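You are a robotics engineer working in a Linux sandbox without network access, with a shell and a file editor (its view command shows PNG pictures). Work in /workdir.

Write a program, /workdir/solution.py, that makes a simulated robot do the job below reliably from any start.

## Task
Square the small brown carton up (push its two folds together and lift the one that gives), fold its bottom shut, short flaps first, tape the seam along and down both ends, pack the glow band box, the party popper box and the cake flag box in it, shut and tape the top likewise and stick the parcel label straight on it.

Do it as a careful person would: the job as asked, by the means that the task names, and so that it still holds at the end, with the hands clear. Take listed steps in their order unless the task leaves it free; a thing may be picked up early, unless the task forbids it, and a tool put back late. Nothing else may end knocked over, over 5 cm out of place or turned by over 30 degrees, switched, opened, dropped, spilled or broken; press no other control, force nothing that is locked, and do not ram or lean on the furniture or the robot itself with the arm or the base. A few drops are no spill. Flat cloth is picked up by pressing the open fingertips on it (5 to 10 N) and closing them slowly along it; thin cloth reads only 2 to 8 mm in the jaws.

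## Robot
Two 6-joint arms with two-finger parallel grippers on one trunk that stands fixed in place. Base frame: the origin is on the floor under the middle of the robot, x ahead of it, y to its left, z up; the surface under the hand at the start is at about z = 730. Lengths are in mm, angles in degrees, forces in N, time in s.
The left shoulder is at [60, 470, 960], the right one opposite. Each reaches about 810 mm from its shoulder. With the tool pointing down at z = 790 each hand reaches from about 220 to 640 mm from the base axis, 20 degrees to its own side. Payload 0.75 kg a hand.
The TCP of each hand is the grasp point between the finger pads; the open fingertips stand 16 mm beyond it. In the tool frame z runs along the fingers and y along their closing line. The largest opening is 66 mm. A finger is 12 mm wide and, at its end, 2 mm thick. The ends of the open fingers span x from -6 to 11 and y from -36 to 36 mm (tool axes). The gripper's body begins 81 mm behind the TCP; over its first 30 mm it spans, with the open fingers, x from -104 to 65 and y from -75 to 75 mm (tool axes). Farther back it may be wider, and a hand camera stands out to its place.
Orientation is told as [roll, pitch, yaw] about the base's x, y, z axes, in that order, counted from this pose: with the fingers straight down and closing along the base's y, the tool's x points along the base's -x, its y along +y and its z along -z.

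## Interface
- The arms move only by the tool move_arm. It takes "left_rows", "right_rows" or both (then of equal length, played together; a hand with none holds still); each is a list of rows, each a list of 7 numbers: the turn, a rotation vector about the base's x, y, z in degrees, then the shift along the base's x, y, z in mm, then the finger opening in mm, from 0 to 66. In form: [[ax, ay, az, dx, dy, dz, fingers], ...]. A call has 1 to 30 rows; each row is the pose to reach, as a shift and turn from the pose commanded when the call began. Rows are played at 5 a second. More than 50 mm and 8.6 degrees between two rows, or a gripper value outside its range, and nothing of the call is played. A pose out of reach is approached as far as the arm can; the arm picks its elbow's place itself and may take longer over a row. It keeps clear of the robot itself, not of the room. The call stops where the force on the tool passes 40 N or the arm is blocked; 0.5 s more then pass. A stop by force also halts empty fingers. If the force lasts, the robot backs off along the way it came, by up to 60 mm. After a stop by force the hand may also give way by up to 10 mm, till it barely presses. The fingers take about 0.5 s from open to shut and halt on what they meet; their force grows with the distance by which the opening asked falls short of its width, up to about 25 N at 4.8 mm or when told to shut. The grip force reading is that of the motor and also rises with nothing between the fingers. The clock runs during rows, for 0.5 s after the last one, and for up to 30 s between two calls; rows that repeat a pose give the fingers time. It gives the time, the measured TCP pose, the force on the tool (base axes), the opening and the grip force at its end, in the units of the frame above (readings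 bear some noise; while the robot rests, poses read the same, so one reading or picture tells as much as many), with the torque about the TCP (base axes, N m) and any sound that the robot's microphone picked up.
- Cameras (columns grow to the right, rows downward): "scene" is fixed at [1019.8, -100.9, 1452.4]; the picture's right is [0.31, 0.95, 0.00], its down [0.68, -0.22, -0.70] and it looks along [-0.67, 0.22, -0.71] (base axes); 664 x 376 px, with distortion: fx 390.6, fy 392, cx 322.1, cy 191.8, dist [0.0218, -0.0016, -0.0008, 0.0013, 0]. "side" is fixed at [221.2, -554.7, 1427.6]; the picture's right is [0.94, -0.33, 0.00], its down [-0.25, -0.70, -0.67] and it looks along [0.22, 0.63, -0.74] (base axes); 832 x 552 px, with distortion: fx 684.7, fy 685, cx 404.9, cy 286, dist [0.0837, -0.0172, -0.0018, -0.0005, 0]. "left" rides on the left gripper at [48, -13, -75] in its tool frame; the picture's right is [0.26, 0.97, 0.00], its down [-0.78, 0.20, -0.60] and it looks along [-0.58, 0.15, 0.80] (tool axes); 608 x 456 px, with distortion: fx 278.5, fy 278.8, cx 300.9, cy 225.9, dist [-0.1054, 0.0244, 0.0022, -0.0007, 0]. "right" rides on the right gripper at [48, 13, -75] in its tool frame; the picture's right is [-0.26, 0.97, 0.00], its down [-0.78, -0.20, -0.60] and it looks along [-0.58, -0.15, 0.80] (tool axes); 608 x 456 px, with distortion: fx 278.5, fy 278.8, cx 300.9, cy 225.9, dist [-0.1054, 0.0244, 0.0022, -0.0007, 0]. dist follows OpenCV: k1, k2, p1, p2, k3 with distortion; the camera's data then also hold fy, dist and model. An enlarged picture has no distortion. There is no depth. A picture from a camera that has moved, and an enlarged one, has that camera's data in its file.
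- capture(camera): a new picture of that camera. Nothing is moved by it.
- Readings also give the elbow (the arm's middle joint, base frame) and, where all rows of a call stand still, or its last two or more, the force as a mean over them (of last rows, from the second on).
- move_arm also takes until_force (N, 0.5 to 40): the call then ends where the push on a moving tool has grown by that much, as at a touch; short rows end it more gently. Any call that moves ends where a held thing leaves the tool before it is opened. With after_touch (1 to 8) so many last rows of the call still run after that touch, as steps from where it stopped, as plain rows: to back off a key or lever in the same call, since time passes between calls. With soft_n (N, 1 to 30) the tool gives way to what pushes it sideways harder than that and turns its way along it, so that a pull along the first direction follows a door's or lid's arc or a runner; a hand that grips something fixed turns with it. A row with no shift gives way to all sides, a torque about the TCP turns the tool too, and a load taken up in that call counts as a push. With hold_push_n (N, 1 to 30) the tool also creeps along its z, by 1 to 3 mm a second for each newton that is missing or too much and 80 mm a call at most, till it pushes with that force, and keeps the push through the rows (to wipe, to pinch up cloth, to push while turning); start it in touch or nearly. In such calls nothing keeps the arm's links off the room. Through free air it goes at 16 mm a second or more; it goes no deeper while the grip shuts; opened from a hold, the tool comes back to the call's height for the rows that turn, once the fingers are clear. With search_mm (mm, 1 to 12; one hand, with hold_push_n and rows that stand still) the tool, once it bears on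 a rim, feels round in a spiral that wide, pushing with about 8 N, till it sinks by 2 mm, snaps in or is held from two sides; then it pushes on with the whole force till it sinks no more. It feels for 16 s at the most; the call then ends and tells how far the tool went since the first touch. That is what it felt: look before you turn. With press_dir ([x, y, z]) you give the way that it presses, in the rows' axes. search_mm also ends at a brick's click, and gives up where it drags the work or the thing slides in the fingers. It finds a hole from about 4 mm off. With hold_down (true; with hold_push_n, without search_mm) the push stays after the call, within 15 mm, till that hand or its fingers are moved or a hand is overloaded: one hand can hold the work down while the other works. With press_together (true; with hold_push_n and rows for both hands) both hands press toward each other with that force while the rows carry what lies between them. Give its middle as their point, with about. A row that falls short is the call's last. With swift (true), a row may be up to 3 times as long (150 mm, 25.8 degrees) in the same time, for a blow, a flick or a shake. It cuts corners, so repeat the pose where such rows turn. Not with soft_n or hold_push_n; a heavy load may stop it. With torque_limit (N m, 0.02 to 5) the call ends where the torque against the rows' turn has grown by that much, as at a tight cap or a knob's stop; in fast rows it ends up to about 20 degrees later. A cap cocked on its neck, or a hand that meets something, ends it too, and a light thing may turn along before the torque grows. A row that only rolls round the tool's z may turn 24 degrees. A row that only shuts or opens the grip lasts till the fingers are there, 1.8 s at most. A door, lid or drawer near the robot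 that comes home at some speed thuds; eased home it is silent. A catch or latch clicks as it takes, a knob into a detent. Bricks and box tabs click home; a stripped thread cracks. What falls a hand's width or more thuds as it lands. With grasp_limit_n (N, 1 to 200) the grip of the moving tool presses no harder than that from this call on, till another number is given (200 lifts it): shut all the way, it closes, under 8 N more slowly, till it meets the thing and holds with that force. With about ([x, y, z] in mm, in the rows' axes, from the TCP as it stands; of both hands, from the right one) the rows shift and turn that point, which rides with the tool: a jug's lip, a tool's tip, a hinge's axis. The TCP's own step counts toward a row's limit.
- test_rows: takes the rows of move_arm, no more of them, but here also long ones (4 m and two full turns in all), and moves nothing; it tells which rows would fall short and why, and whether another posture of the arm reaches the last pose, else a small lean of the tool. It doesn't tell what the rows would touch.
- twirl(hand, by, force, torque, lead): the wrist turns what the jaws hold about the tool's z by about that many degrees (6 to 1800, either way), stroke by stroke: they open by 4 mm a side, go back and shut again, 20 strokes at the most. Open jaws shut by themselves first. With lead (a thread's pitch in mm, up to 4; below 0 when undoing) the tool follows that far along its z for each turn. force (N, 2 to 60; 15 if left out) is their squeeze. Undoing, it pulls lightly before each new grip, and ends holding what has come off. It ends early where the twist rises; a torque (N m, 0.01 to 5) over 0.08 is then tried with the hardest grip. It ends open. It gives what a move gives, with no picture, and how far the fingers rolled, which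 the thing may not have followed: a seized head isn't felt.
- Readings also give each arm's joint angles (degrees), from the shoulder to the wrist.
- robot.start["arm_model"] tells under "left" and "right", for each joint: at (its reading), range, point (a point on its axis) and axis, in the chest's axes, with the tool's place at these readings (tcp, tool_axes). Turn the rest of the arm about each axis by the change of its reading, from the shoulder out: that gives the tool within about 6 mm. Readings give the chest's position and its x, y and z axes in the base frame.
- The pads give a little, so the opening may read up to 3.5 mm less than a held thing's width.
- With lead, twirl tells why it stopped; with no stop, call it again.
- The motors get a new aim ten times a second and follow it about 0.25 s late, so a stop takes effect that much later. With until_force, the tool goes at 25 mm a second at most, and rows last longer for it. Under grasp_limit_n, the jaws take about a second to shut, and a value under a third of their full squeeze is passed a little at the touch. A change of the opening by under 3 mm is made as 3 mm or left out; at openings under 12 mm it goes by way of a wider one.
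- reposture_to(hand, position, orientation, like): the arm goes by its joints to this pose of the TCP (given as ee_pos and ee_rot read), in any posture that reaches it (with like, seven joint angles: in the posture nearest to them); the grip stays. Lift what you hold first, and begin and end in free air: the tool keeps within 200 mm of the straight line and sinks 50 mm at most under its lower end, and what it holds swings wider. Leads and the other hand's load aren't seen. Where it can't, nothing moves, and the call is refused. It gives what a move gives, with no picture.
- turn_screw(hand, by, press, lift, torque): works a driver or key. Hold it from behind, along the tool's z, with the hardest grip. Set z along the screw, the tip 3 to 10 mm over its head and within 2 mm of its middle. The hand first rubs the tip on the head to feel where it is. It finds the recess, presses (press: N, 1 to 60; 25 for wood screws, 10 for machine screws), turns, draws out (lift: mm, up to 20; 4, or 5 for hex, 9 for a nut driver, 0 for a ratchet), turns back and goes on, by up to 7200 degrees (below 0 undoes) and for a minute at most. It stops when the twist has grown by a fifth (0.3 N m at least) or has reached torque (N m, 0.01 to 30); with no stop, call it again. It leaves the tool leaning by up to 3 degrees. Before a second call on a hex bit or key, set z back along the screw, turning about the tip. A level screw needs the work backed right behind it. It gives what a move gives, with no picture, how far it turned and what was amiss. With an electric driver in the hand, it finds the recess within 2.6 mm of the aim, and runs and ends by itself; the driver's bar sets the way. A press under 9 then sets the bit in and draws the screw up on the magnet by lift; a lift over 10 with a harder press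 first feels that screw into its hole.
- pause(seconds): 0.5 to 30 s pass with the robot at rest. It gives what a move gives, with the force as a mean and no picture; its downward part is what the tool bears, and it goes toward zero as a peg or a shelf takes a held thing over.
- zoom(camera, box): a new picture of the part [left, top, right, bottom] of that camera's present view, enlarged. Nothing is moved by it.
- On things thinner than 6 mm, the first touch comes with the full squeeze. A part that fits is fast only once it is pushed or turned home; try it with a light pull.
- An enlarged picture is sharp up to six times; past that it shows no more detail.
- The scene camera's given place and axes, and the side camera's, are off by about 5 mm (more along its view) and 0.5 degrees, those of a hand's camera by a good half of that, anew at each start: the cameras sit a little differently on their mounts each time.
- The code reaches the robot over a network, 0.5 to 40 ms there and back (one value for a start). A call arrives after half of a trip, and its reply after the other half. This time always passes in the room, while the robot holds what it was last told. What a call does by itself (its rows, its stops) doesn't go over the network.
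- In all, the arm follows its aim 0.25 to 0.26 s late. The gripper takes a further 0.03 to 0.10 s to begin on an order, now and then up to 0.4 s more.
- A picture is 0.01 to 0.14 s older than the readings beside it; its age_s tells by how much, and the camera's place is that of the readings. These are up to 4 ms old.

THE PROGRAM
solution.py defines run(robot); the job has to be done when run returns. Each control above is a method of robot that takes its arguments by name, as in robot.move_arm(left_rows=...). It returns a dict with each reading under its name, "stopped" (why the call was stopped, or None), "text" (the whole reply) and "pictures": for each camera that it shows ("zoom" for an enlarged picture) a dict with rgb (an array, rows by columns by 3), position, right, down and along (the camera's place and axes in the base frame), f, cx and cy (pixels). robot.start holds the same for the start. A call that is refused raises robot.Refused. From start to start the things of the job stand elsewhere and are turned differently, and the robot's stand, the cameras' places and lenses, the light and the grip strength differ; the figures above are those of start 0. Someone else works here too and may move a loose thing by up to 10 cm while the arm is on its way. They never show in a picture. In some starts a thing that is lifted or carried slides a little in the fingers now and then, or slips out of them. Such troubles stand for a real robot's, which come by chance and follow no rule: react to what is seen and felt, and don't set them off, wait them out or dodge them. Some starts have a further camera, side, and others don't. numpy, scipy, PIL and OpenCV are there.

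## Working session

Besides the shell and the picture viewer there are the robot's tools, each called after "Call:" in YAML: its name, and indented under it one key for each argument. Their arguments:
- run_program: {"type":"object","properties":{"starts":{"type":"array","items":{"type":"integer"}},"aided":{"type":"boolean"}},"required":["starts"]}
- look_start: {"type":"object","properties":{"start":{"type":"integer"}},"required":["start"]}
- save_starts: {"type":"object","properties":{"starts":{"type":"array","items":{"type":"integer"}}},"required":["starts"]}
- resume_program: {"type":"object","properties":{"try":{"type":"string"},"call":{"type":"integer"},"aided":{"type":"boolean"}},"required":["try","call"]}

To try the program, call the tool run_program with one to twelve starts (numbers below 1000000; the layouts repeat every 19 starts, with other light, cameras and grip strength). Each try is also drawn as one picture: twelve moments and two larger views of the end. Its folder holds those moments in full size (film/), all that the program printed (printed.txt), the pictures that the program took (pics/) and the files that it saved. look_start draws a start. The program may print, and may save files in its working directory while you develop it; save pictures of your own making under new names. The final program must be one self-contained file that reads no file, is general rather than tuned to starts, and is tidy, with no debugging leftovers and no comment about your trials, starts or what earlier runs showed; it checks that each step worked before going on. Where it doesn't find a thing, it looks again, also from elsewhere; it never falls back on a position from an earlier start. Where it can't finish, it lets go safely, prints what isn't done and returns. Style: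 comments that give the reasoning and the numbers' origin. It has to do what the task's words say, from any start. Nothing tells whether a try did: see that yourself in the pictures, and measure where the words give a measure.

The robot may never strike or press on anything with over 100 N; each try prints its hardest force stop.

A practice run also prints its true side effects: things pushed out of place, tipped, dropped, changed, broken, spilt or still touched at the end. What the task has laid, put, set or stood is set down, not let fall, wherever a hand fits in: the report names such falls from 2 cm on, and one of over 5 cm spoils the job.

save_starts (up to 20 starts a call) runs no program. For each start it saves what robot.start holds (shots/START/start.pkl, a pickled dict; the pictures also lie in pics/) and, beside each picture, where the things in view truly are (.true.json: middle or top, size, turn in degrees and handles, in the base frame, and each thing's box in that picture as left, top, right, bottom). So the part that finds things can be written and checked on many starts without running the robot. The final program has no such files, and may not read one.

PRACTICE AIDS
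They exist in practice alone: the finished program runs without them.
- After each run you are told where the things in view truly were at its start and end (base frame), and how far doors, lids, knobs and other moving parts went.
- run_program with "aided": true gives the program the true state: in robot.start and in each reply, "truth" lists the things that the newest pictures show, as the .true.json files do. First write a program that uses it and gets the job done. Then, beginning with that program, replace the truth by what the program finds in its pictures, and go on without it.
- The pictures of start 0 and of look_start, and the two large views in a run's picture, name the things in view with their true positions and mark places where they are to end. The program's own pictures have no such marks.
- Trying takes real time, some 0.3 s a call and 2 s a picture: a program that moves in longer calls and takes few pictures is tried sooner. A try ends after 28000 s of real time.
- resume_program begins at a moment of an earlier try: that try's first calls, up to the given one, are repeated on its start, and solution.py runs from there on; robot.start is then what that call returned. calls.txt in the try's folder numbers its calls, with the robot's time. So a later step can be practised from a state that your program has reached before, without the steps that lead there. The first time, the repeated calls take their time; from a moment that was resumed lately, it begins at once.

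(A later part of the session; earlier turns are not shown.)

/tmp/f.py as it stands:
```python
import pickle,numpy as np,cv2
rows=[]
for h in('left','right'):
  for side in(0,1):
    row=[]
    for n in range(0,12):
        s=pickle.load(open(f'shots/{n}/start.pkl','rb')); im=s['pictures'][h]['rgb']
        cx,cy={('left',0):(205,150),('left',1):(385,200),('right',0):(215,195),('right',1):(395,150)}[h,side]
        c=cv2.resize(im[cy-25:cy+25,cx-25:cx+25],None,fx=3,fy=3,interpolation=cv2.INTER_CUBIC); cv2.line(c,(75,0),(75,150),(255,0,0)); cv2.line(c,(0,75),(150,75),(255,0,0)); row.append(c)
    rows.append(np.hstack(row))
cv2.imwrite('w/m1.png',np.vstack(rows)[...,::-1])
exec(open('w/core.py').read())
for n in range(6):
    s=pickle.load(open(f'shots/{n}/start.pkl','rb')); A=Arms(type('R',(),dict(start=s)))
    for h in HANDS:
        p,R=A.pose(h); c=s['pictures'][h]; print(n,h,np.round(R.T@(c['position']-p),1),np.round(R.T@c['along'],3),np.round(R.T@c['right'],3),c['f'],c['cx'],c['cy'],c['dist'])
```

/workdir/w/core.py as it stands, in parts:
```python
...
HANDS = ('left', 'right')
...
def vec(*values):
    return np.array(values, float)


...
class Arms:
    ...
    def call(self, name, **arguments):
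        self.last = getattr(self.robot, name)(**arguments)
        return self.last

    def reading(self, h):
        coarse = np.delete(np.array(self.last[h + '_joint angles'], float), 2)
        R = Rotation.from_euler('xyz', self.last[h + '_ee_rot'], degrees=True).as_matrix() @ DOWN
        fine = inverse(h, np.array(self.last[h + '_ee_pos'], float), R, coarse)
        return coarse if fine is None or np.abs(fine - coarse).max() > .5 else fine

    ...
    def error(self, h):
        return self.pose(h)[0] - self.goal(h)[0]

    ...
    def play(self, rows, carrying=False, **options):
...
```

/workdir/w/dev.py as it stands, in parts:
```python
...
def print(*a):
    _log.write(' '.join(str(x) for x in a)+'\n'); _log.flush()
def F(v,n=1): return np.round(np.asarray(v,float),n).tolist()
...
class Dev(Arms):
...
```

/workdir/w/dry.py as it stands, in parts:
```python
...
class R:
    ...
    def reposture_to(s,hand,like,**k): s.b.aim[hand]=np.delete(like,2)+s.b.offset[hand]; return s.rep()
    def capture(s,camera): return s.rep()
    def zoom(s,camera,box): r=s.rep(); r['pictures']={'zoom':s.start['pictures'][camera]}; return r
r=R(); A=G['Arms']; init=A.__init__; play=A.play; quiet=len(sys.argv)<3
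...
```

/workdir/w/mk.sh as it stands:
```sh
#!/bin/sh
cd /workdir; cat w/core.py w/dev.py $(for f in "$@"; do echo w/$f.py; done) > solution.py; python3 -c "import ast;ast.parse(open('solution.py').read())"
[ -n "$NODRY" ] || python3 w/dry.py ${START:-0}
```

```bash
cd /workdir && df -h . | tail -1; du -sh runs; cat > w/e44.py <<'E'
TOUR=[[-11,-25,115,22,78,-130],[-12,-13,135,91,60,-125],[-13,-9,126,76,57,-33],[5,5,100,0,72,0],[32,23,64,12,81,-111],[60,10,88,-12,60,-20],[74,-8,100,-33,72,-4],[68,-15,130,-89,41,41],[47,24,59,-10,83,91],[75,-12,119,-42,83,116],[43,39,64,-22,106,98],[40,15,100,-5,50,60],[30,10,110,35,55,-45]]
def run(robot):
    b=Dev(robot,cal=None); V=[]; t0=time.time()
    def keep(name,r,key=None):
        c=dict(r['pictures'][key or name]); c['png']=cv2.imencode('.png',c.pop('rgb'))[1]; b.last=r if r['text'] else b.last
        V.append(dict(c,name=name,q={h:b.reading(h) for h in HANDS},sense=dict(b.sense),truth=r.get('truth')))
    for n in('scene','left','right'): keep(n,robot.start)
    for k,q in enumerate(TOUR):
        q=vec(*q); n=int(max(np.abs(q-b.aim[h]).max() for h in HANDS)/8)+2
        b.play([{h:(b.aim[h]+t*(q-b.aim[h]),66,np.zeros(6)) for h in HANDS} for t in np.r_[np.linspace(0,1,n)[1:],1]])
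        for h in HANDS: keep(h,b.call('capture',camera=h))
        if k==0: keep('scene',b.call('capture',camera='scene'))
        print(k,F(b.error('left')),F(b.error('right')),time.time()-t0)
    pickle.dump(V,open('views.pkl','wb'))
E
sed -i "s/def capture(s,camera): return s.rep()/def capture(s,camera): return s.rep()/" w/dry.py; for s in 0 5 7; do START=$s w/mk.sh e44; done
```

```text
/dev/vda        252G  2.5G   79G   4% /
955M	runs
  call 17 close {'hands': -17}
dry ok 40
  call 1 right: |q4| 78 margin 24 dist 596 [ -11.  -25.  115.   22.   78. -130.]
  call 17 close {'hands': -17}
dry ok 40
  call 17 close {'hands': -17}
dry ok 40
```

```bash
cd /workdir && sed -i '1s/.*/TOUR=[[-11,-25,115,22,78,-130],[-12,-13,135,91,60,-125],[-13,-9,126,76,57,-33],[30,10,110,35,55,-45],[32,23,64,12,81,-111],[5,5,100,0,72,0],[60,10,88,-12,60,-20],[74,-8,100,-33,72,-4],[68,-15,130,-89,41,41],[47,24,59,-10,83,91],[75,-12,119,-42,83,116],[43,39,64,-22,106,98],[40,15,100,-5,50,60]]/' w/e44.py; for s in 0 1 2 3 4 5; do START=$s w/mk.sh e44; done
```

```text
  call 20 close {'hands': -17}
dry ok 40
  call 1 right: |q4| 78 margin 13 dist 598 [ -11.  -25.  115.   22.   78. -130.]
  call 20 close {'hands': -17}
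dry ok 40
  call 20 close {'hands': -17}
dry ok 40
  call 20 close {'hands': -17}
dry ok 40
  call 1 right: |q4| 78 margin 18 dist 596 [ -11.  -25.  115.   22.   78. -130.]
  call 20 close {'hands': -17}
dry ok 40
  call 1 right: |q4| 78 margin 24 dist 596 [ -11.  -25.  115.   22.   78. -130.]
  call 20 close {'hands': -17}
dry ok 40
```

```bash
cd /workdir && sed -i 's/\[60,10,88,-12,60,-20\]/[48,0,95,-12,62,-20]/' w/e44.py; START=2 w/mk.sh e44
```

```text
dry ok 40
```

Call:
run_program:
  starts: [19,22,24,25,26,29]
  aided: true

```text
start 19: the program crashed; ended at 6 s after 2 calls; force stops 0; side effects: none; picture: runs/075_start19/film.png
truly, at the start (base frame, mm): small brown carton middle [415.0, 80.0, 732.0], turned -111.0 degrees; glow band box middle [407.0, -246.0, 757.0], turned -5.0 degrees; small brown carton inside top [373.0, 96.0, 808.0], turned -111.0 degrees; party popper box middle [438.0, 362.0, 760.0], turned -93.0 degrees; cake flag box middle [353.0, 366.0, 755.0], turned -93.0 degrees; parcel label middle [553.0, 355.0, 814.0], turned -93.0 degrees; small brown carton back bottom flap middle [278.0, -28.0, 741.0], turned to 0.0 degrees (shut 90.0, open 0.0); small brown carton right bottom flap middle [269.0, -62.0, 734.0], turned to -0.0 degrees (shut 90.0, open 0.0); small brown carton back wall middle [361.0, -60.0, 741.0], turned to 178.0 degrees (shut 90.0, open 0.0); small brown carton right wall middle [348.0, -93.0, 734.0], turned to 2.0 degrees (shut 90.0, open 0.0); order board middle [478.0, 360.0, 734.0], turned -93.0 degrees; label feeder middle [579.0, 354.0, 776.0], turned -93.0 degrees; small brown carton front bottom flap middle [332.0, 112.0, 732.0], turned to 0.0 degrees (shut 90.0, open 0.0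); small brown carton back top flap middle [444.0, -92.0, 741.0], turned to 0.0 degrees (shut 90.0, open 0.0); small brown carton right top flap middle [427.0, -124.0, 734.0], turned to -0.0 degrees (shut 90.0, open 0.0); small brown carton left bottom flap middle [348.0, 143.0, 738.0], turned to 0.0 degrees (shut 90.0, open 0.0)
truly, at the end (base frame, mm): small brown carton middle [415.0, 80.0, 732.0], turned -111.0 degrees; glow band box middle [407.0, -246.0, 757.0], turned -5.0 degrees; small brown carton inside top [373.0, 96.0, 808.0], turned -111.0 degrees; party popper box middle [438.0, 362.0, 760.0], turned -93.0 degrees; cake flag box middle [353.0, 366.0, 755.0], turned -93.0 degrees; parcel label middle [553.0, 355.0, 814.0], turned -93.0 degrees; red tape gun middle [454.0, -370.0, 768.0], turned -5.0 degrees; yellow birthday t-shirt middle [400.0, 619.0, 758.0], its own corners (two of the hem, then the upper outer ends) [[337.0, 637.0, 732.0], [366.0, 550.0, 732.0], [396.0, 523.0, 731.0], [356.0, 701.0, 731.0]], the middle of its top edge [500.0, 598.0, 732.0], 20% lying open; tape gun board middle [459.0, -341.0, 734.0], turned -95.0 degrees; order board middle [478.0, 360.0, 734.0], turned -93.0 degrees; label feeder middle [579.0, 354.0, 776.0], turned -93.0 degrees
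truly, parts that move: small brown carton back bottom flap turns from 90 (shut) to 0 (open) degrees: 0 at the start, 0 to 0 on the way, 0 at the end; small brown carton right bottom flap turns from 90 (shut) to 0 (open) degrees: -0 at the start, -0 to -0 on the way, -0 at the end; small brown carton back wall turns from 90 (shut) to 0 (open) degrees: 178 at the start, 178 to 178 on the way, 178 at the end; small brown carton right wall turns from 90 (shut) to 0 (open) degrees: 2 at the start, 2 to 2 on the way, 2 at the end; small brown carton front bottom flap turns from 90 (shut) to 0 (open) degrees: 0 at the start, 0 to 0 on the way, 0 at the end; small brown carton back top flap turns from 90 (shut) to 0 (open) degrees: 0 at the start, 0 to 0 on the way, 0 at the end; small brown carton right top flap turns from 90 (shut) to 0 (open) degrees: -0 at the start, -0 to -0 on the way, -0 at the end; small brown carton left bottom flap turns from 90 (shut) to 0 (open) degrees: 0 at the start, 0 to 0 on the way, 0 at the end
Traceback (most recent call last):
  File "solution.py", line 348, in run
    for h in HANDS: keep(h,b.call('capture',camera=h))
                    ~~~~^^^^^^^^^^^^^^^^^^^^^^^^^^^^^^
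  File "solution.py", line 343, in keep
    V.append(dict(c,name=name,q={h:b.reading(h) for h in HANDS},sense=dict(b.sense),truth=r.get('truth')))
                                   ~~~~~~~~~^^^
  File "solution.py", line 154, in reading
    coarse = np.delete(np.array(self.last[h + '_joint angles'], float), 2)
                                ~~~~~~~~~^^^^^^^^^^^^^^^^^^^^^
KeyError: 'left_joint angles'

start 22: the program crashed; ended at 6 s after 2 calls; force stops 0; side effects: none; picture: runs/075_start22/film.png
truly, at the start (base frame, mm): small brown carton middle [395.0, 62.0, 732.0], turned -80.0 degrees; glow band box middle [325.0, -264.0, 757.0], turned 6.0 degrees; small brown carton inside top [351.0, 55.0, 808.0], turned -80.0 degrees; party popper box middle [394.0, 352.0, 760.0], turned -99.0 degrees; cake flag box middle [310.0, 365.0, 755.0], turned -99.0 degrees; parcel label middle [507.0, 335.0, 814.0], turned -99.0 degrees; small brown carton back bottom flap middle [332.0, -100.0, 741.0], turned to 0.0 degrees (shut 90.0, open 0.0); small brown carton front bottom flap middle [307.0, 48.0, 732.0], turned to 0.0 degrees (shut 90.0, open 0.0); label feeder middle [533.0, 331.0, 776.0], turned -99.0 degrees; small brown carton left bottom flap middle [305.0, 83.0, 738.0], turned to 0.0 degrees (shut 90.0, open 0.0); small brown carton back wall middle [419.0, -86.0, 741.0], turned to 178.0 degrees (shut 90.0, open 0.0); order board middle [433.0, 346.0, 734.0], turned -99.0 degrees; small brown carton left wall middle [389.0, 97.0, 738.0], turned to 2.0 degrees (shut 90.0, open 0.0); small brown carton back top flap middle [507.0, -71.0, 741.0], turned to 0.0 degrees (shut 90.0, open 0.0); small brown carton front top flap middle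 [482.0, 77.0, 732.0], turned to 0.0 degrees (shut 90.0, open 0.0); small brown carton left top flap middle [473.0, 111.0, 738.0], turned to 0.0 degrees (shut 90.0, open 0.0)
truly, at the end (base frame, mm): small brown carton middle [395.0, 62.0, 732.0], turned -80.0 degrees; glow band box middle [325.0, -264.0, 757.0], turned 6.0 degrees; small brown carton inside top [351.0, 55.0, 808.0], turned -80.0 degrees; party popper box middle [394.0, 352.0, 760.0], turned -99.0 degrees; cake flag box middle [310.0, 365.0, 755.0], turned -99.0 degrees; parcel label middle [507.0, 335.0, 814.0], turned -99.0 degrees; red tape gun middle [396.0, -377.0, 768.0], turned 6.0 degrees; yellow birthday t-shirt middle [350.0, 619.0, 758.0], its own corners (two of the hem, then the upper outer ends) [[287.0, 637.0, 732.0], [316.0, 550.0, 732.0], [346.0, 523.0, 731.0], [306.0, 701.0, 731.0]], the middle of its top edge [450.0, 598.0, 732.0], 20% lying open; order board middle [433.0, 346.0, 734.0], turned -99.0 degrees; tape gun board middle [394.0, -347.0, 734.0], turned -84.0 degrees; label feeder middle [533.0, 331.0, 776.0], turned -99.0 degrees
truly, parts that move: small brown carton back bottom flap turns from 90 (shut) to 0 (open) degrees: 0 at the start, 0 to 0 on the way, 0 at the end; small brown carton front bottom flap turns from 90 (shut) to 0 (open) degrees: 0 at the start, 0 to 0 on the way, 0 at the end; small brown carton left bottom flap turns from 90 (shut) to 0 (open) degrees: 0 at the start, 0 to 0 on the way, 0 at the end; small brown carton back wall turns from 90 (shut) to 0 (open) degrees: 178 at the start, 178 to 178 on the way, 178 at the end; small brown carton left wall turns from 90 (shut) to 0 (open) degrees: 2 at the start, 2 to 2 on the way, 2 at the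 end; small brown carton back top flap turns from 90 (shut) to 0 (open) degrees: 0 at the start, 0 to 0 on the way, 0 at the end; small brown carton front top flap turns from 90 (shut) to 0 (open) degrees: 0 at the start, 0 to 0 on the way, 0 at the end; small brown carton left top flap turns from 90 (shut) to 0 (open) degrees: 0 at the start, 0 to 0 on the way, 0 at the end
Traceback (most recent call last):
  File "solution.py", line 348, in run
    for h in HANDS: keep(h,b.call('capture',camera=h))
                    ~~~~^^^^^^^^^^^^^^^^^^^^^^^^^^^^^^
  File "solution.py", line 343, in keep
    V.append(dict(c,name=name,q={h:b.reading(h) for h in HANDS},sense=dict(b.sense),truth=r.get('truth')))
                                   ~~~~~~~~~^^^
  File "solution.py", line 154, in reading
    coarse = np.delete(np.array(self.last[h + '_joint angles'], float), 2)
                                ~~~~~~~~~^^^^^^^^^^^^^^^^^^^^^
KeyError: 'left_joint angles'

start 24: the program crashed; ended at 6 s after 2 calls; force stops 0; side effects: none; picture: runs/075_start24/film.png
truly, at the start (base frame, mm): small brown carton middle [317.0, 84.0, 732.0], turned -75.0 degrees; glow band box middle [329.0, -228.0, 757.0], turned 1.0 degrees; small brown carton inside top [274.0, 73.0, 808.0], turned -75.0 degrees; party popper box middle [448.0, 334.0, 760.0], turned 88.0 degrees; cake flag box middle [533.0, 331.0, 755.0], turned 88.0 degrees; parcel label middle [333.0, 337.0, 814.0], turned 88.0 degrees; label feeder middle [307.0, 338.0, 776.0], turned 88.0 degrees; small brown carton back wall middle [355.0, -61.0, 741.0], turned to 178.0 degrees (shut 90.0, open 0.0); order board middle [408.0, 335.0, 734.0], turned 88.0 degrees; small brown carton back top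 flap middle [441.0, -38.0, 741.0], turned to 0.0 degrees (shut 90.0, open 0.0); small brown carton back bottom flap middle [269.0, -84.0, 741.0], turned to 0.0 degrees (shut 90.0, open 0.0); small brown carton left wall middle [308.0, 118.0, 738.0], turned to 2.0 degrees (shut 90.0, open 0.0); small brown carton front top flap middle [403.0, 107.0, 732.0], turned to 0.0 degrees (shut 90.0, open 0.0); small brown carton front bottom flap middle [231.0, 61.0, 732.0], turned to 0.0 degrees (shut 90.0, open 0.0); small brown carton left top flap middle [390.0, 140.0, 738.0], turned to 0.0 degrees (shut 90.0, open 0.0); small brown carton left bottom flap middle [226.0, 96.0, 738.0], turned to 0.0 degrees (shut 90.0, open 0.0)
truly, at the end (base frame, mm): small brown carton middle [317.0, 84.0, 732.0], turned -75.0 degrees; glow band box middle [329.0, -228.0, 757.0], turned 1.0 degrees; small brown carton inside top [274.0, 73.0, 808.0], turned -75.0 degrees; party popper box middle [448.0, 334.0, 760.0], turned 88.0 degrees; cake flag box middle [533.0, 331.0, 755.0], turned 88.0 degrees; parcel label middle [333.0, 337.0, 814.0], turned 88.0 degrees; label feeder middle [307.0, 338.0, 776.0], turned 88.0 degrees; red tape gun middle [391.0, -347.0, 768.0], turned 1.0 degrees; yellow birthday t-shirt middle [350.0, 619.0, 758.0], its own corners (two of the hem, then the upper outer ends) [[287.0, 637.0, 732.0], [316.0, 550.0, 732.0], [346.0, 523.0, 731.0], [306.0, 701.0, 731.0]], the middle of its top edge [450.0, 598.0, 732.0], 20% lying open; order board middle [408.0, 335.0, 734.0], turned 88.0 degrees; tape gun board middle [392.0, -317.0, 734.0], turned -89.0 degrees
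truly, parts that move: small brown carton back wall turns from 90 (shut) to 0 (open) degrees: 178 at the start, 178 to 178 on the way, 178 at the end; small brown carton back top flap turns from 90 (shut) to 0 (open) degrees: 0 at the start, 0 to 0 on the way, 0 at the end; small brown carton back bottom flap turns from 90 (shut) to 0 (open) degrees: 0 at the start, 0 to 0 on the way, 0 at the end; small brown carton left wall turns from 90 (shut) to 0 (open) degrees: 2 at the start, 2 to 2 on the way, 2 at the end; small brown carton front top flap turns from 90 (shut) to 0 (open) degrees: 0 at the start, 0 to 0 on the way, 0 at the end; small brown carton front bottom flap turns from 90 (shut) to 0 (open) degrees: 0 at the start, 0 to 0 on the way, 0 at the end; small brown carton left top flap turns from 90 (shut) to 0 (open) degrees: 0 at the start, 0 to 0 on the way, 0 at the end; small brown carton left bottom flap turns from 90 (shut) to 0 (open) degrees: 0 at the start, 0 to 0 on the way, 0 at the end
Traceback (most recent call last):
  File "solution.py", line 348, in run
    for h in HANDS: keep(h,b.call('capture',camera=h))
                    ~~~~^^^^^^^^^^^^^^^^^^^^^^^^^^^^^^
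  File "solution.py", line 343, in keep
    V.append(dict(c,name=name,q={h:b.reading(h) for h in HANDS},sense=dict(b.sense),truth=r.get('truth')))
                                   ~~~~~~~~~^^^
  File "solution.py", line 154, in reading
    coarse = np.delete(np.array(self.last[h + '_joint angles'], float), 2)
                                ~~~~~~~~~^^^^^^^^^^^^^^^^^^^^^
KeyError: 'left_joint angles'

start 25: the program crashed; ended at 6 s after 2 calls; force stops 0; side effects: none; picture: runs/075_start25/film.png
truly, at the start (base frame, mm): small brown carton middle [344.0, 94.0, 732.0], turned -84.0 degrees; glow band box middle [448.0, -300.0, 757.0], turned -82.0 degrees; small brown carton inside top [300.0, 89.0, 808.0], turned -84.0 degrees; party popper box middle [474.0, 324.0, 760.0], turned 90.0 degrees; cake flag box middle [559.0, 325.0, 755.0], turned 90.0 degrees; parcel label middle [359.0, 324.0, 814.0], turned 90.0 degrees; label feeder middle [333.0, 324.0, 776.0], turned 90.0 degrees; small brown carton back wall middle [361.0, -55.0, 741.0], turned to 178.0 degrees (shut 90.0, open 0.0); small brown carton back bottom flap middle [273.0, -65.0, 741.0], turned to 0.0 degrees (shut 90.0, open 0.0); small brown carton back top flap middle [449.0, -45.0, 741.0], turned to 0.0 degrees (shut 90.0, open 0.0); small brown carton right top flap middle [449.0, -80.0, 734.0], turned to -0.0 degrees (shut 90.0, open 0.0); order board middle [434.0, 324.0, 734.0], turned 90.0 degrees; small brown carton left wall middle [340.0, 129.0, 738.0], turned to 2.0 degrees (shut 90.0, open 0.0); small brown carton left top flap middle [425.0, 139.0, 738.0], turned to 0.0 degrees (shut 90.0, open 0.0); small brown carton front bottom flap middle [256.0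, 84.0, 732.0], turned to 0.0 degrees (shut 90.0, open 0.0); small brown carton front top flap middle [432.0, 104.0, 732.0], turned to 0.0 degrees (shut 90.0, open 0.0)
truly, at the end (base frame, mm): small brown carton middle [344.0, 94.0, 732.0], turned -84.0 degrees; glow band box middle [448.0, -300.0, 757.0], turned -82.0 degrees; small brown carton inside top [300.0, 89.0, 808.0], turned -84.0 degrees; party popper box middle [474.0, 324.0, 760.0], turned 90.0 degrees; cake flag box middle [559.0, 325.0, 755.0], turned 90.0 degrees; parcel label middle [359.0, 324.0, 814.0], turned 90.0 degrees; label feeder middle [333.0, 324.0, 776.0], turned 90.0 degrees; red tape gun middle [337.0, -374.0, 768.0], turned -82.0 degrees; yellow birthday t-shirt middle [350.0, 619.0, 758.0], its own corners (two of the hem, then the upper outer ends) [[287.0, 637.0, 732.0], [316.0, 550.0, 732.0], [346.0, 523.0, 731.0], [306.0, 701.0, 731.0]], the middle of its top edge [450.0, 598.0, 732.0], 20% lying open; tape gun board middle [367.0, -371.0, 734.0], turned -172.0 degrees; order board middle [434.0, 324.0, 734.0], turned 90.0 degrees
truly, parts that move: small brown carton back wall turns from 90 (shut) to 0 (open) degrees: 178 at the start, 178 to 178 on the way, 178 at the end; small brown carton back bottom flap turns from 90 (shut) to 0 (open) degrees: 0 at the start, 0 to 0 on the way, 0 at the end; small brown carton back top flap turns from 90 (shut) to 0 (open) degrees: 0 at the start, 0 to 0 on the way, 0 at the end; small brown carton right top flap turns from 90 (shut) to 0 (open) degrees: -0 at the start, -0 to -0 on the way, -0 at the end; small brown carton left wall turns from 90 (shut) to 0 (open) degrees: 2 at the start, 2 to 2 on the way, 2 at the end; small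 brown carton left top flap turns from 90 (shut) to 0 (open) degrees: 0 at the start, 0 to 0 on the way, 0 at the end; small brown carton front bottom flap turns from 90 (shut) to 0 (open) degrees: 0 at the start, 0 to 0 on the way, 0 at the end; small brown carton front top flap turns from 90 (shut) to 0 (open) degrees: 0 at the start, 0 to 0 on the way, 0 at the end
Traceback (most recent call last):
  File "solution.py", line 348, in run
    for h in HANDS: keep(h,b.call('capture',camera=h))
                    ~~~~^^^^^^^^^^^^^^^^^^^^^^^^^^^^^^
  File "solution.py", line 343, in keep
    V.append(dict(c,name=name,q={h:b.reading(h) for h in HANDS},sense=dict(b.sense),truth=r.get('truth')))
                                   ~~~~~~~~~^^^
  File "solution.py", line 154, in reading
    coarse = np.delete(np.array(self.last[h + '_joint angles'], float), 2)
                                ~~~~~~~~~^^^^^^^^^^^^^^^^^^^^^
KeyError: 'left_joint angles'

start 26: the program crashed; ended at 6 s after 2 calls; force stops 0; side effects: none; picture: runs/075_start26/film.png
truly, at the start (base frame, mm): small brown carton middle [380.0, 105.0, 732.0], turned -90.0 degrees; glow band box middle [350.0, -225.0, 757.0], turned 0.0 degrees; small brown carton inside top [335.0, 105.0, 808.0], turned -90.0 degrees; party popper box middle [360.0, 335.0, 760.0], turned -90.0 degrees; cake flag box middle [275.0, 335.0, 755.0], turned -90.0 degrees; parcel label middle [475.0, 335.0, 814.0], turned -90.0 degrees; order board middle [400.0, 335.0, 734.0], turned -90.0 degrees; label feeder middle [501.0, 335.0, 776.0], turned -90.0 degrees; small brown carton back bottom flap middle [291.0, -45.0, 741.0], turned to 0.0 degrees (shut 90.0, open 0.0); small brown carton back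 wall middle [380.0, -45.0, 741.0], turned to 178.0 degrees (shut 90.0, open 0.0); small brown carton right bottom flap middle [295.0, -80.0, 734.0], turned to -0.0 degrees (shut 90.0, open 0.0); small brown carton left wall middle [380.0, 140.0, 738.0], turned to 2.0 degrees (shut 90.0, open 0.0); small brown carton left bottom flap middle [295.0, 140.0, 738.0], turned to 0.0 degrees (shut 90.0, open 0.0); small brown carton front bottom flap middle [291.0, 105.0, 732.0], turned to 0.0 degrees (shut 90.0, open 0.0); yellow birthday t-shirt middle [350.0, 619.0, 758.0], its own corners (two of the hem, then the upper outer ends) [[287.0, 637.0, 732.0], [316.0, 550.0, 732.0], [346.0, 523.0, 731.0], [306.0, 701.0, 731.0]], the middle of its top edge [450.0, 598.0, 732.0], 20% lying open; small brown carton left top flap middle [465.0, 140.0, 738.0], turned to 0.0 degrees (shut 90.0, open 0.0)
truly, at the end (base frame, mm): small brown carton middle [380.0, 105.0, 732.0], turned -90.0 degrees; glow band box middle [350.0, -225.0, 757.0], turned 0.0 degrees; small brown carton inside top [335.0, 105.0, 808.0], turned -90.0 degrees; party popper box middle [360.0, 335.0, 760.0], turned -90.0 degrees; cake flag box middle [275.0, 335.0, 755.0], turned -90.0 degrees; parcel label middle [475.0, 335.0, 814.0], turned -90.0 degrees; red tape gun middle [408.0, -345.0, 768.0], turned 0.0 degrees; label feeder middle [501.0, 335.0, 776.0], turned -90.0 degrees; yellow birthday t-shirt middle [350.0, 619.0, 758.0], its own corners (two of the hem, then the upper outer ends) [[287.0, 637.0, 732.0], [316.0, 550.0, 732.0], [346.0, 523.0, 731.0], [306.0, 701.0, 731.0]], the middle of its top edge [450.0, 598.0, 732.0], 20% lying open; order board middle [400.0, 335.0, 734.0], turned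 -90.0 degrees; tape gun board middle [410.0, -315.0, 734.0], turned -90.0 degrees
truly, parts that move: small brown carton back bottom flap turns from 90 (shut) to 0 (open) degrees: 0 at the start, 0 to 0 on the way, 0 at the end; small brown carton back wall turns from 90 (shut) to 0 (open) degrees: 178 at the start, 178 to 178 on the way, 178 at the end; small brown carton right bottom flap turns from 90 (shut) to 0 (open) degrees: -0 at the start, -0 to -0 on the way, -0 at the end; small brown carton left wall turns from 90 (shut) to 0 (open) degrees: 2 at the start, 2 to 2 on the way, 2 at the end; small brown carton left bottom flap turns from 90 (shut) to 0 (open) degrees: 0 at the start, 0 to 0 on the way, 0 at the end; small brown carton front bottom flap turns from 90 (shut) to 0 (open) degrees: 0 at the start, 0 to 0 on the way, 0 at the end; small brown carton left top flap turns from 90 (shut) to 0 (open) degrees: 0 at the start, 0 to 0 on the way, 0 at the end
Traceback (most recent call last):
  File "solution.py", line 348, in run
    for h in HANDS: keep(h,b.call('capture',camera=h))
                    ~~~~^^^^^^^^^^^^^^^^^^^^^^^^^^^^^^
  File "solution.py", line 343, in keep
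    V.append(dict(c,name=name,q={h:b.reading(h) for h in HANDS},sense=dict(b.sense),truth=r.get('truth')))
                                   ~~~~~~~~~^^^
  File "solution.py", line 154, in reading
    coarse = np.delete(np.array(self.last[h + '_joint angles'], float), 2)
                                ~~~~~~~~~^^^^^^^^^^^^^^^^^^^^^
KeyError: 'left_joint angles'

start 29: the program crashed; ended at 6 s after 2 calls; force stops 0; side effects: none; picture: runs/075_start29/film.png
truly, at the start (base frame, mm): small brown carton middle [347.0, 59.0, 732.0], turned -102.0 degrees; glow band box middle [312.0, -261.0, 757.0], turned -11.0 degrees; small brown carton inside top [303.0, 68.0, 808.0], turned -102.0 degrees; party popper box middle [320.0, 323.0, 760.0], turned -86.0 degrees; cake flag box middle [236.0, 317.0, 755.0], turned -86.0 degrees; parcel label middle [435.0, 331.0, 814.0], turned -86.0 degrees; small brown carton back wall middle [317.0, -88.0, 741.0], turned to 178.0 degrees (shut 90.0, open 0.0); small brown carton back top flap middle [404.0, -106.0, 741.0], turned to 0.0 degrees (shut 90.0, open 0.0); small brown carton left wall middle [354.0, 94.0, 738.0], turned to 2.0 degrees (shut 90.0, open 0.0); small brown carton front top flap middle [434.0, 41.0, 732.0], turned to 0.0 degrees (shut 90.0, open 0.0); small brown carton left top flap middle [437.0, 77.0, 738.0], turned to 0.0 degrees (shut 90.0, open 0.0); small brown carton back bottom flap middle [230.0, -70.0, 741.0], turned to 0.0 degrees (shut 90.0, open 0.0); small brown carton front bottom flap middle [260.0, 77.0, 732.0], turned to 0.0 degrees (shut 90.0, open 0.0); small brown carton left bottom flap middle [271.0, 111.0, 738.0], turned to 0.0 degrees (shut 90.0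, open 0.0); label feeder middle [461.0, 332.0, 776.0], turned -86.0 degrees; order board middle [360.0, 326.0, 734.0], turned -86.0 degrees
truly, at the end (base frame, mm): small brown carton middle [347.0, 59.0, 732.0], turned -102.0 degrees; glow band box middle [312.0, -261.0, 757.0], turned -11.0 degrees; small brown carton inside top [303.0, 68.0, 808.0], turned -102.0 degrees; party popper box middle [320.0, 323.0, 760.0], turned -86.0 degrees; cake flag box middle [236.0, 317.0, 755.0], turned -86.0 degrees; parcel label middle [435.0, 331.0, 814.0], turned -86.0 degrees; red tape gun middle [347.0, -389.0, 768.0], turned -11.0 degrees; yellow birthday t-shirt middle [300.0, 569.0, 758.0], its own corners (two of the hem, then the upper outer ends) [[237.0, 587.0, 732.0], [266.0, 500.0, 732.0], [296.0, 473.0, 731.0], [256.0, 651.0, 731.0]], the middle of its top edge [400.0, 548.0, 732.0], 20% lying open; label feeder middle [461.0, 332.0, 776.0], turned -86.0 degrees; tape gun board middle [354.0, -360.0, 734.0], turned -101.0 degrees; order board middle [360.0, 326.0, 734.0], turned -86.0 degrees
truly, parts that move: small brown carton back wall turns from 90 (shut) to 0 (open) degrees: 178 at the start, 178 to 178 on the way, 178 at the end; small brown carton back top flap turns from 90 (shut) to 0 (open) degrees: 0 at the start, 0 to 0 on the way, 0 at the end; small brown carton left wall turns from 90 (shut) to 0 (open) degrees: 2 at the start, 2 to 2 on the way, 2 at the end; small brown carton front top flap turns from 90 (shut) to 0 (open) degrees: 0 at the start, 0 to 0 on the way, 0 at the end; small brown carton left top flap turns from 90 (shut) to 0 (open) degrees: 0 at the start, 0 to 0 on the way, 0 at the end; small brown carton back bottom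 flap turns from 90 (shut) to 0 (open) degrees: 0 at the start, 0 to 0 on the way, 0 at the end; small brown carton front bottom flap turns from 90 (shut) to 0 (open) degrees: 0 at the start, 0 to 0 on the way, 0 at the end; small brown carton left bottom flap turns from 90 (shut) to 0 (open) degrees: 0 at the start, 0 to 0 on the way, 0 at the end
Traceback (most recent call last):
  File "solution.py", line 348, in run
    for h in HANDS: keep(h,b.call('capture',camera=h))
                    ~~~~^^^^^^^^^^^^^^^^^^^^^^^^^^^^^^
  File "solution.py", line 343, in keep
    V.append(dict(c,name=name,q={h:b.reading(h) for h in HANDS},sense=dict(b.sense),truth=r.get('truth')))
                                   ~~~~~~~~~^^^
  File "solution.py", line 154, in reading
    coarse = np.delete(np.array(self.last[h + '_joint angles'], float), 2)
                                ~~~~~~~~~^^^^^^^^^^^^^^^^^^^^^
KeyError: 'left_joint angles'
```

```bash
cd /workdir; ls -d runs/07[5-9]* runs/08*; tail -n 14 runs/075*/log.txt; grep -h STOP runs/07[5-9]*/log.txt runs/08*/log.txt
```

```text
runs/075_start19
runs/075_start22
runs/075_start24
runs/075_start25
runs/075_start26
runs/075_start29
==> runs/075_start19/log.txt <==

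==> runs/075_start22/log.txt <==

==> runs/075_start24/log.txt <==

==> runs/075_start25/log.txt <==

==> runs/075_start26/log.txt <==

==> runs/075_start29/log.txt <==ls: cannot access 'runs/08*': No such file or directory
grep: runs/08*/log.txt: No such file or directory
```

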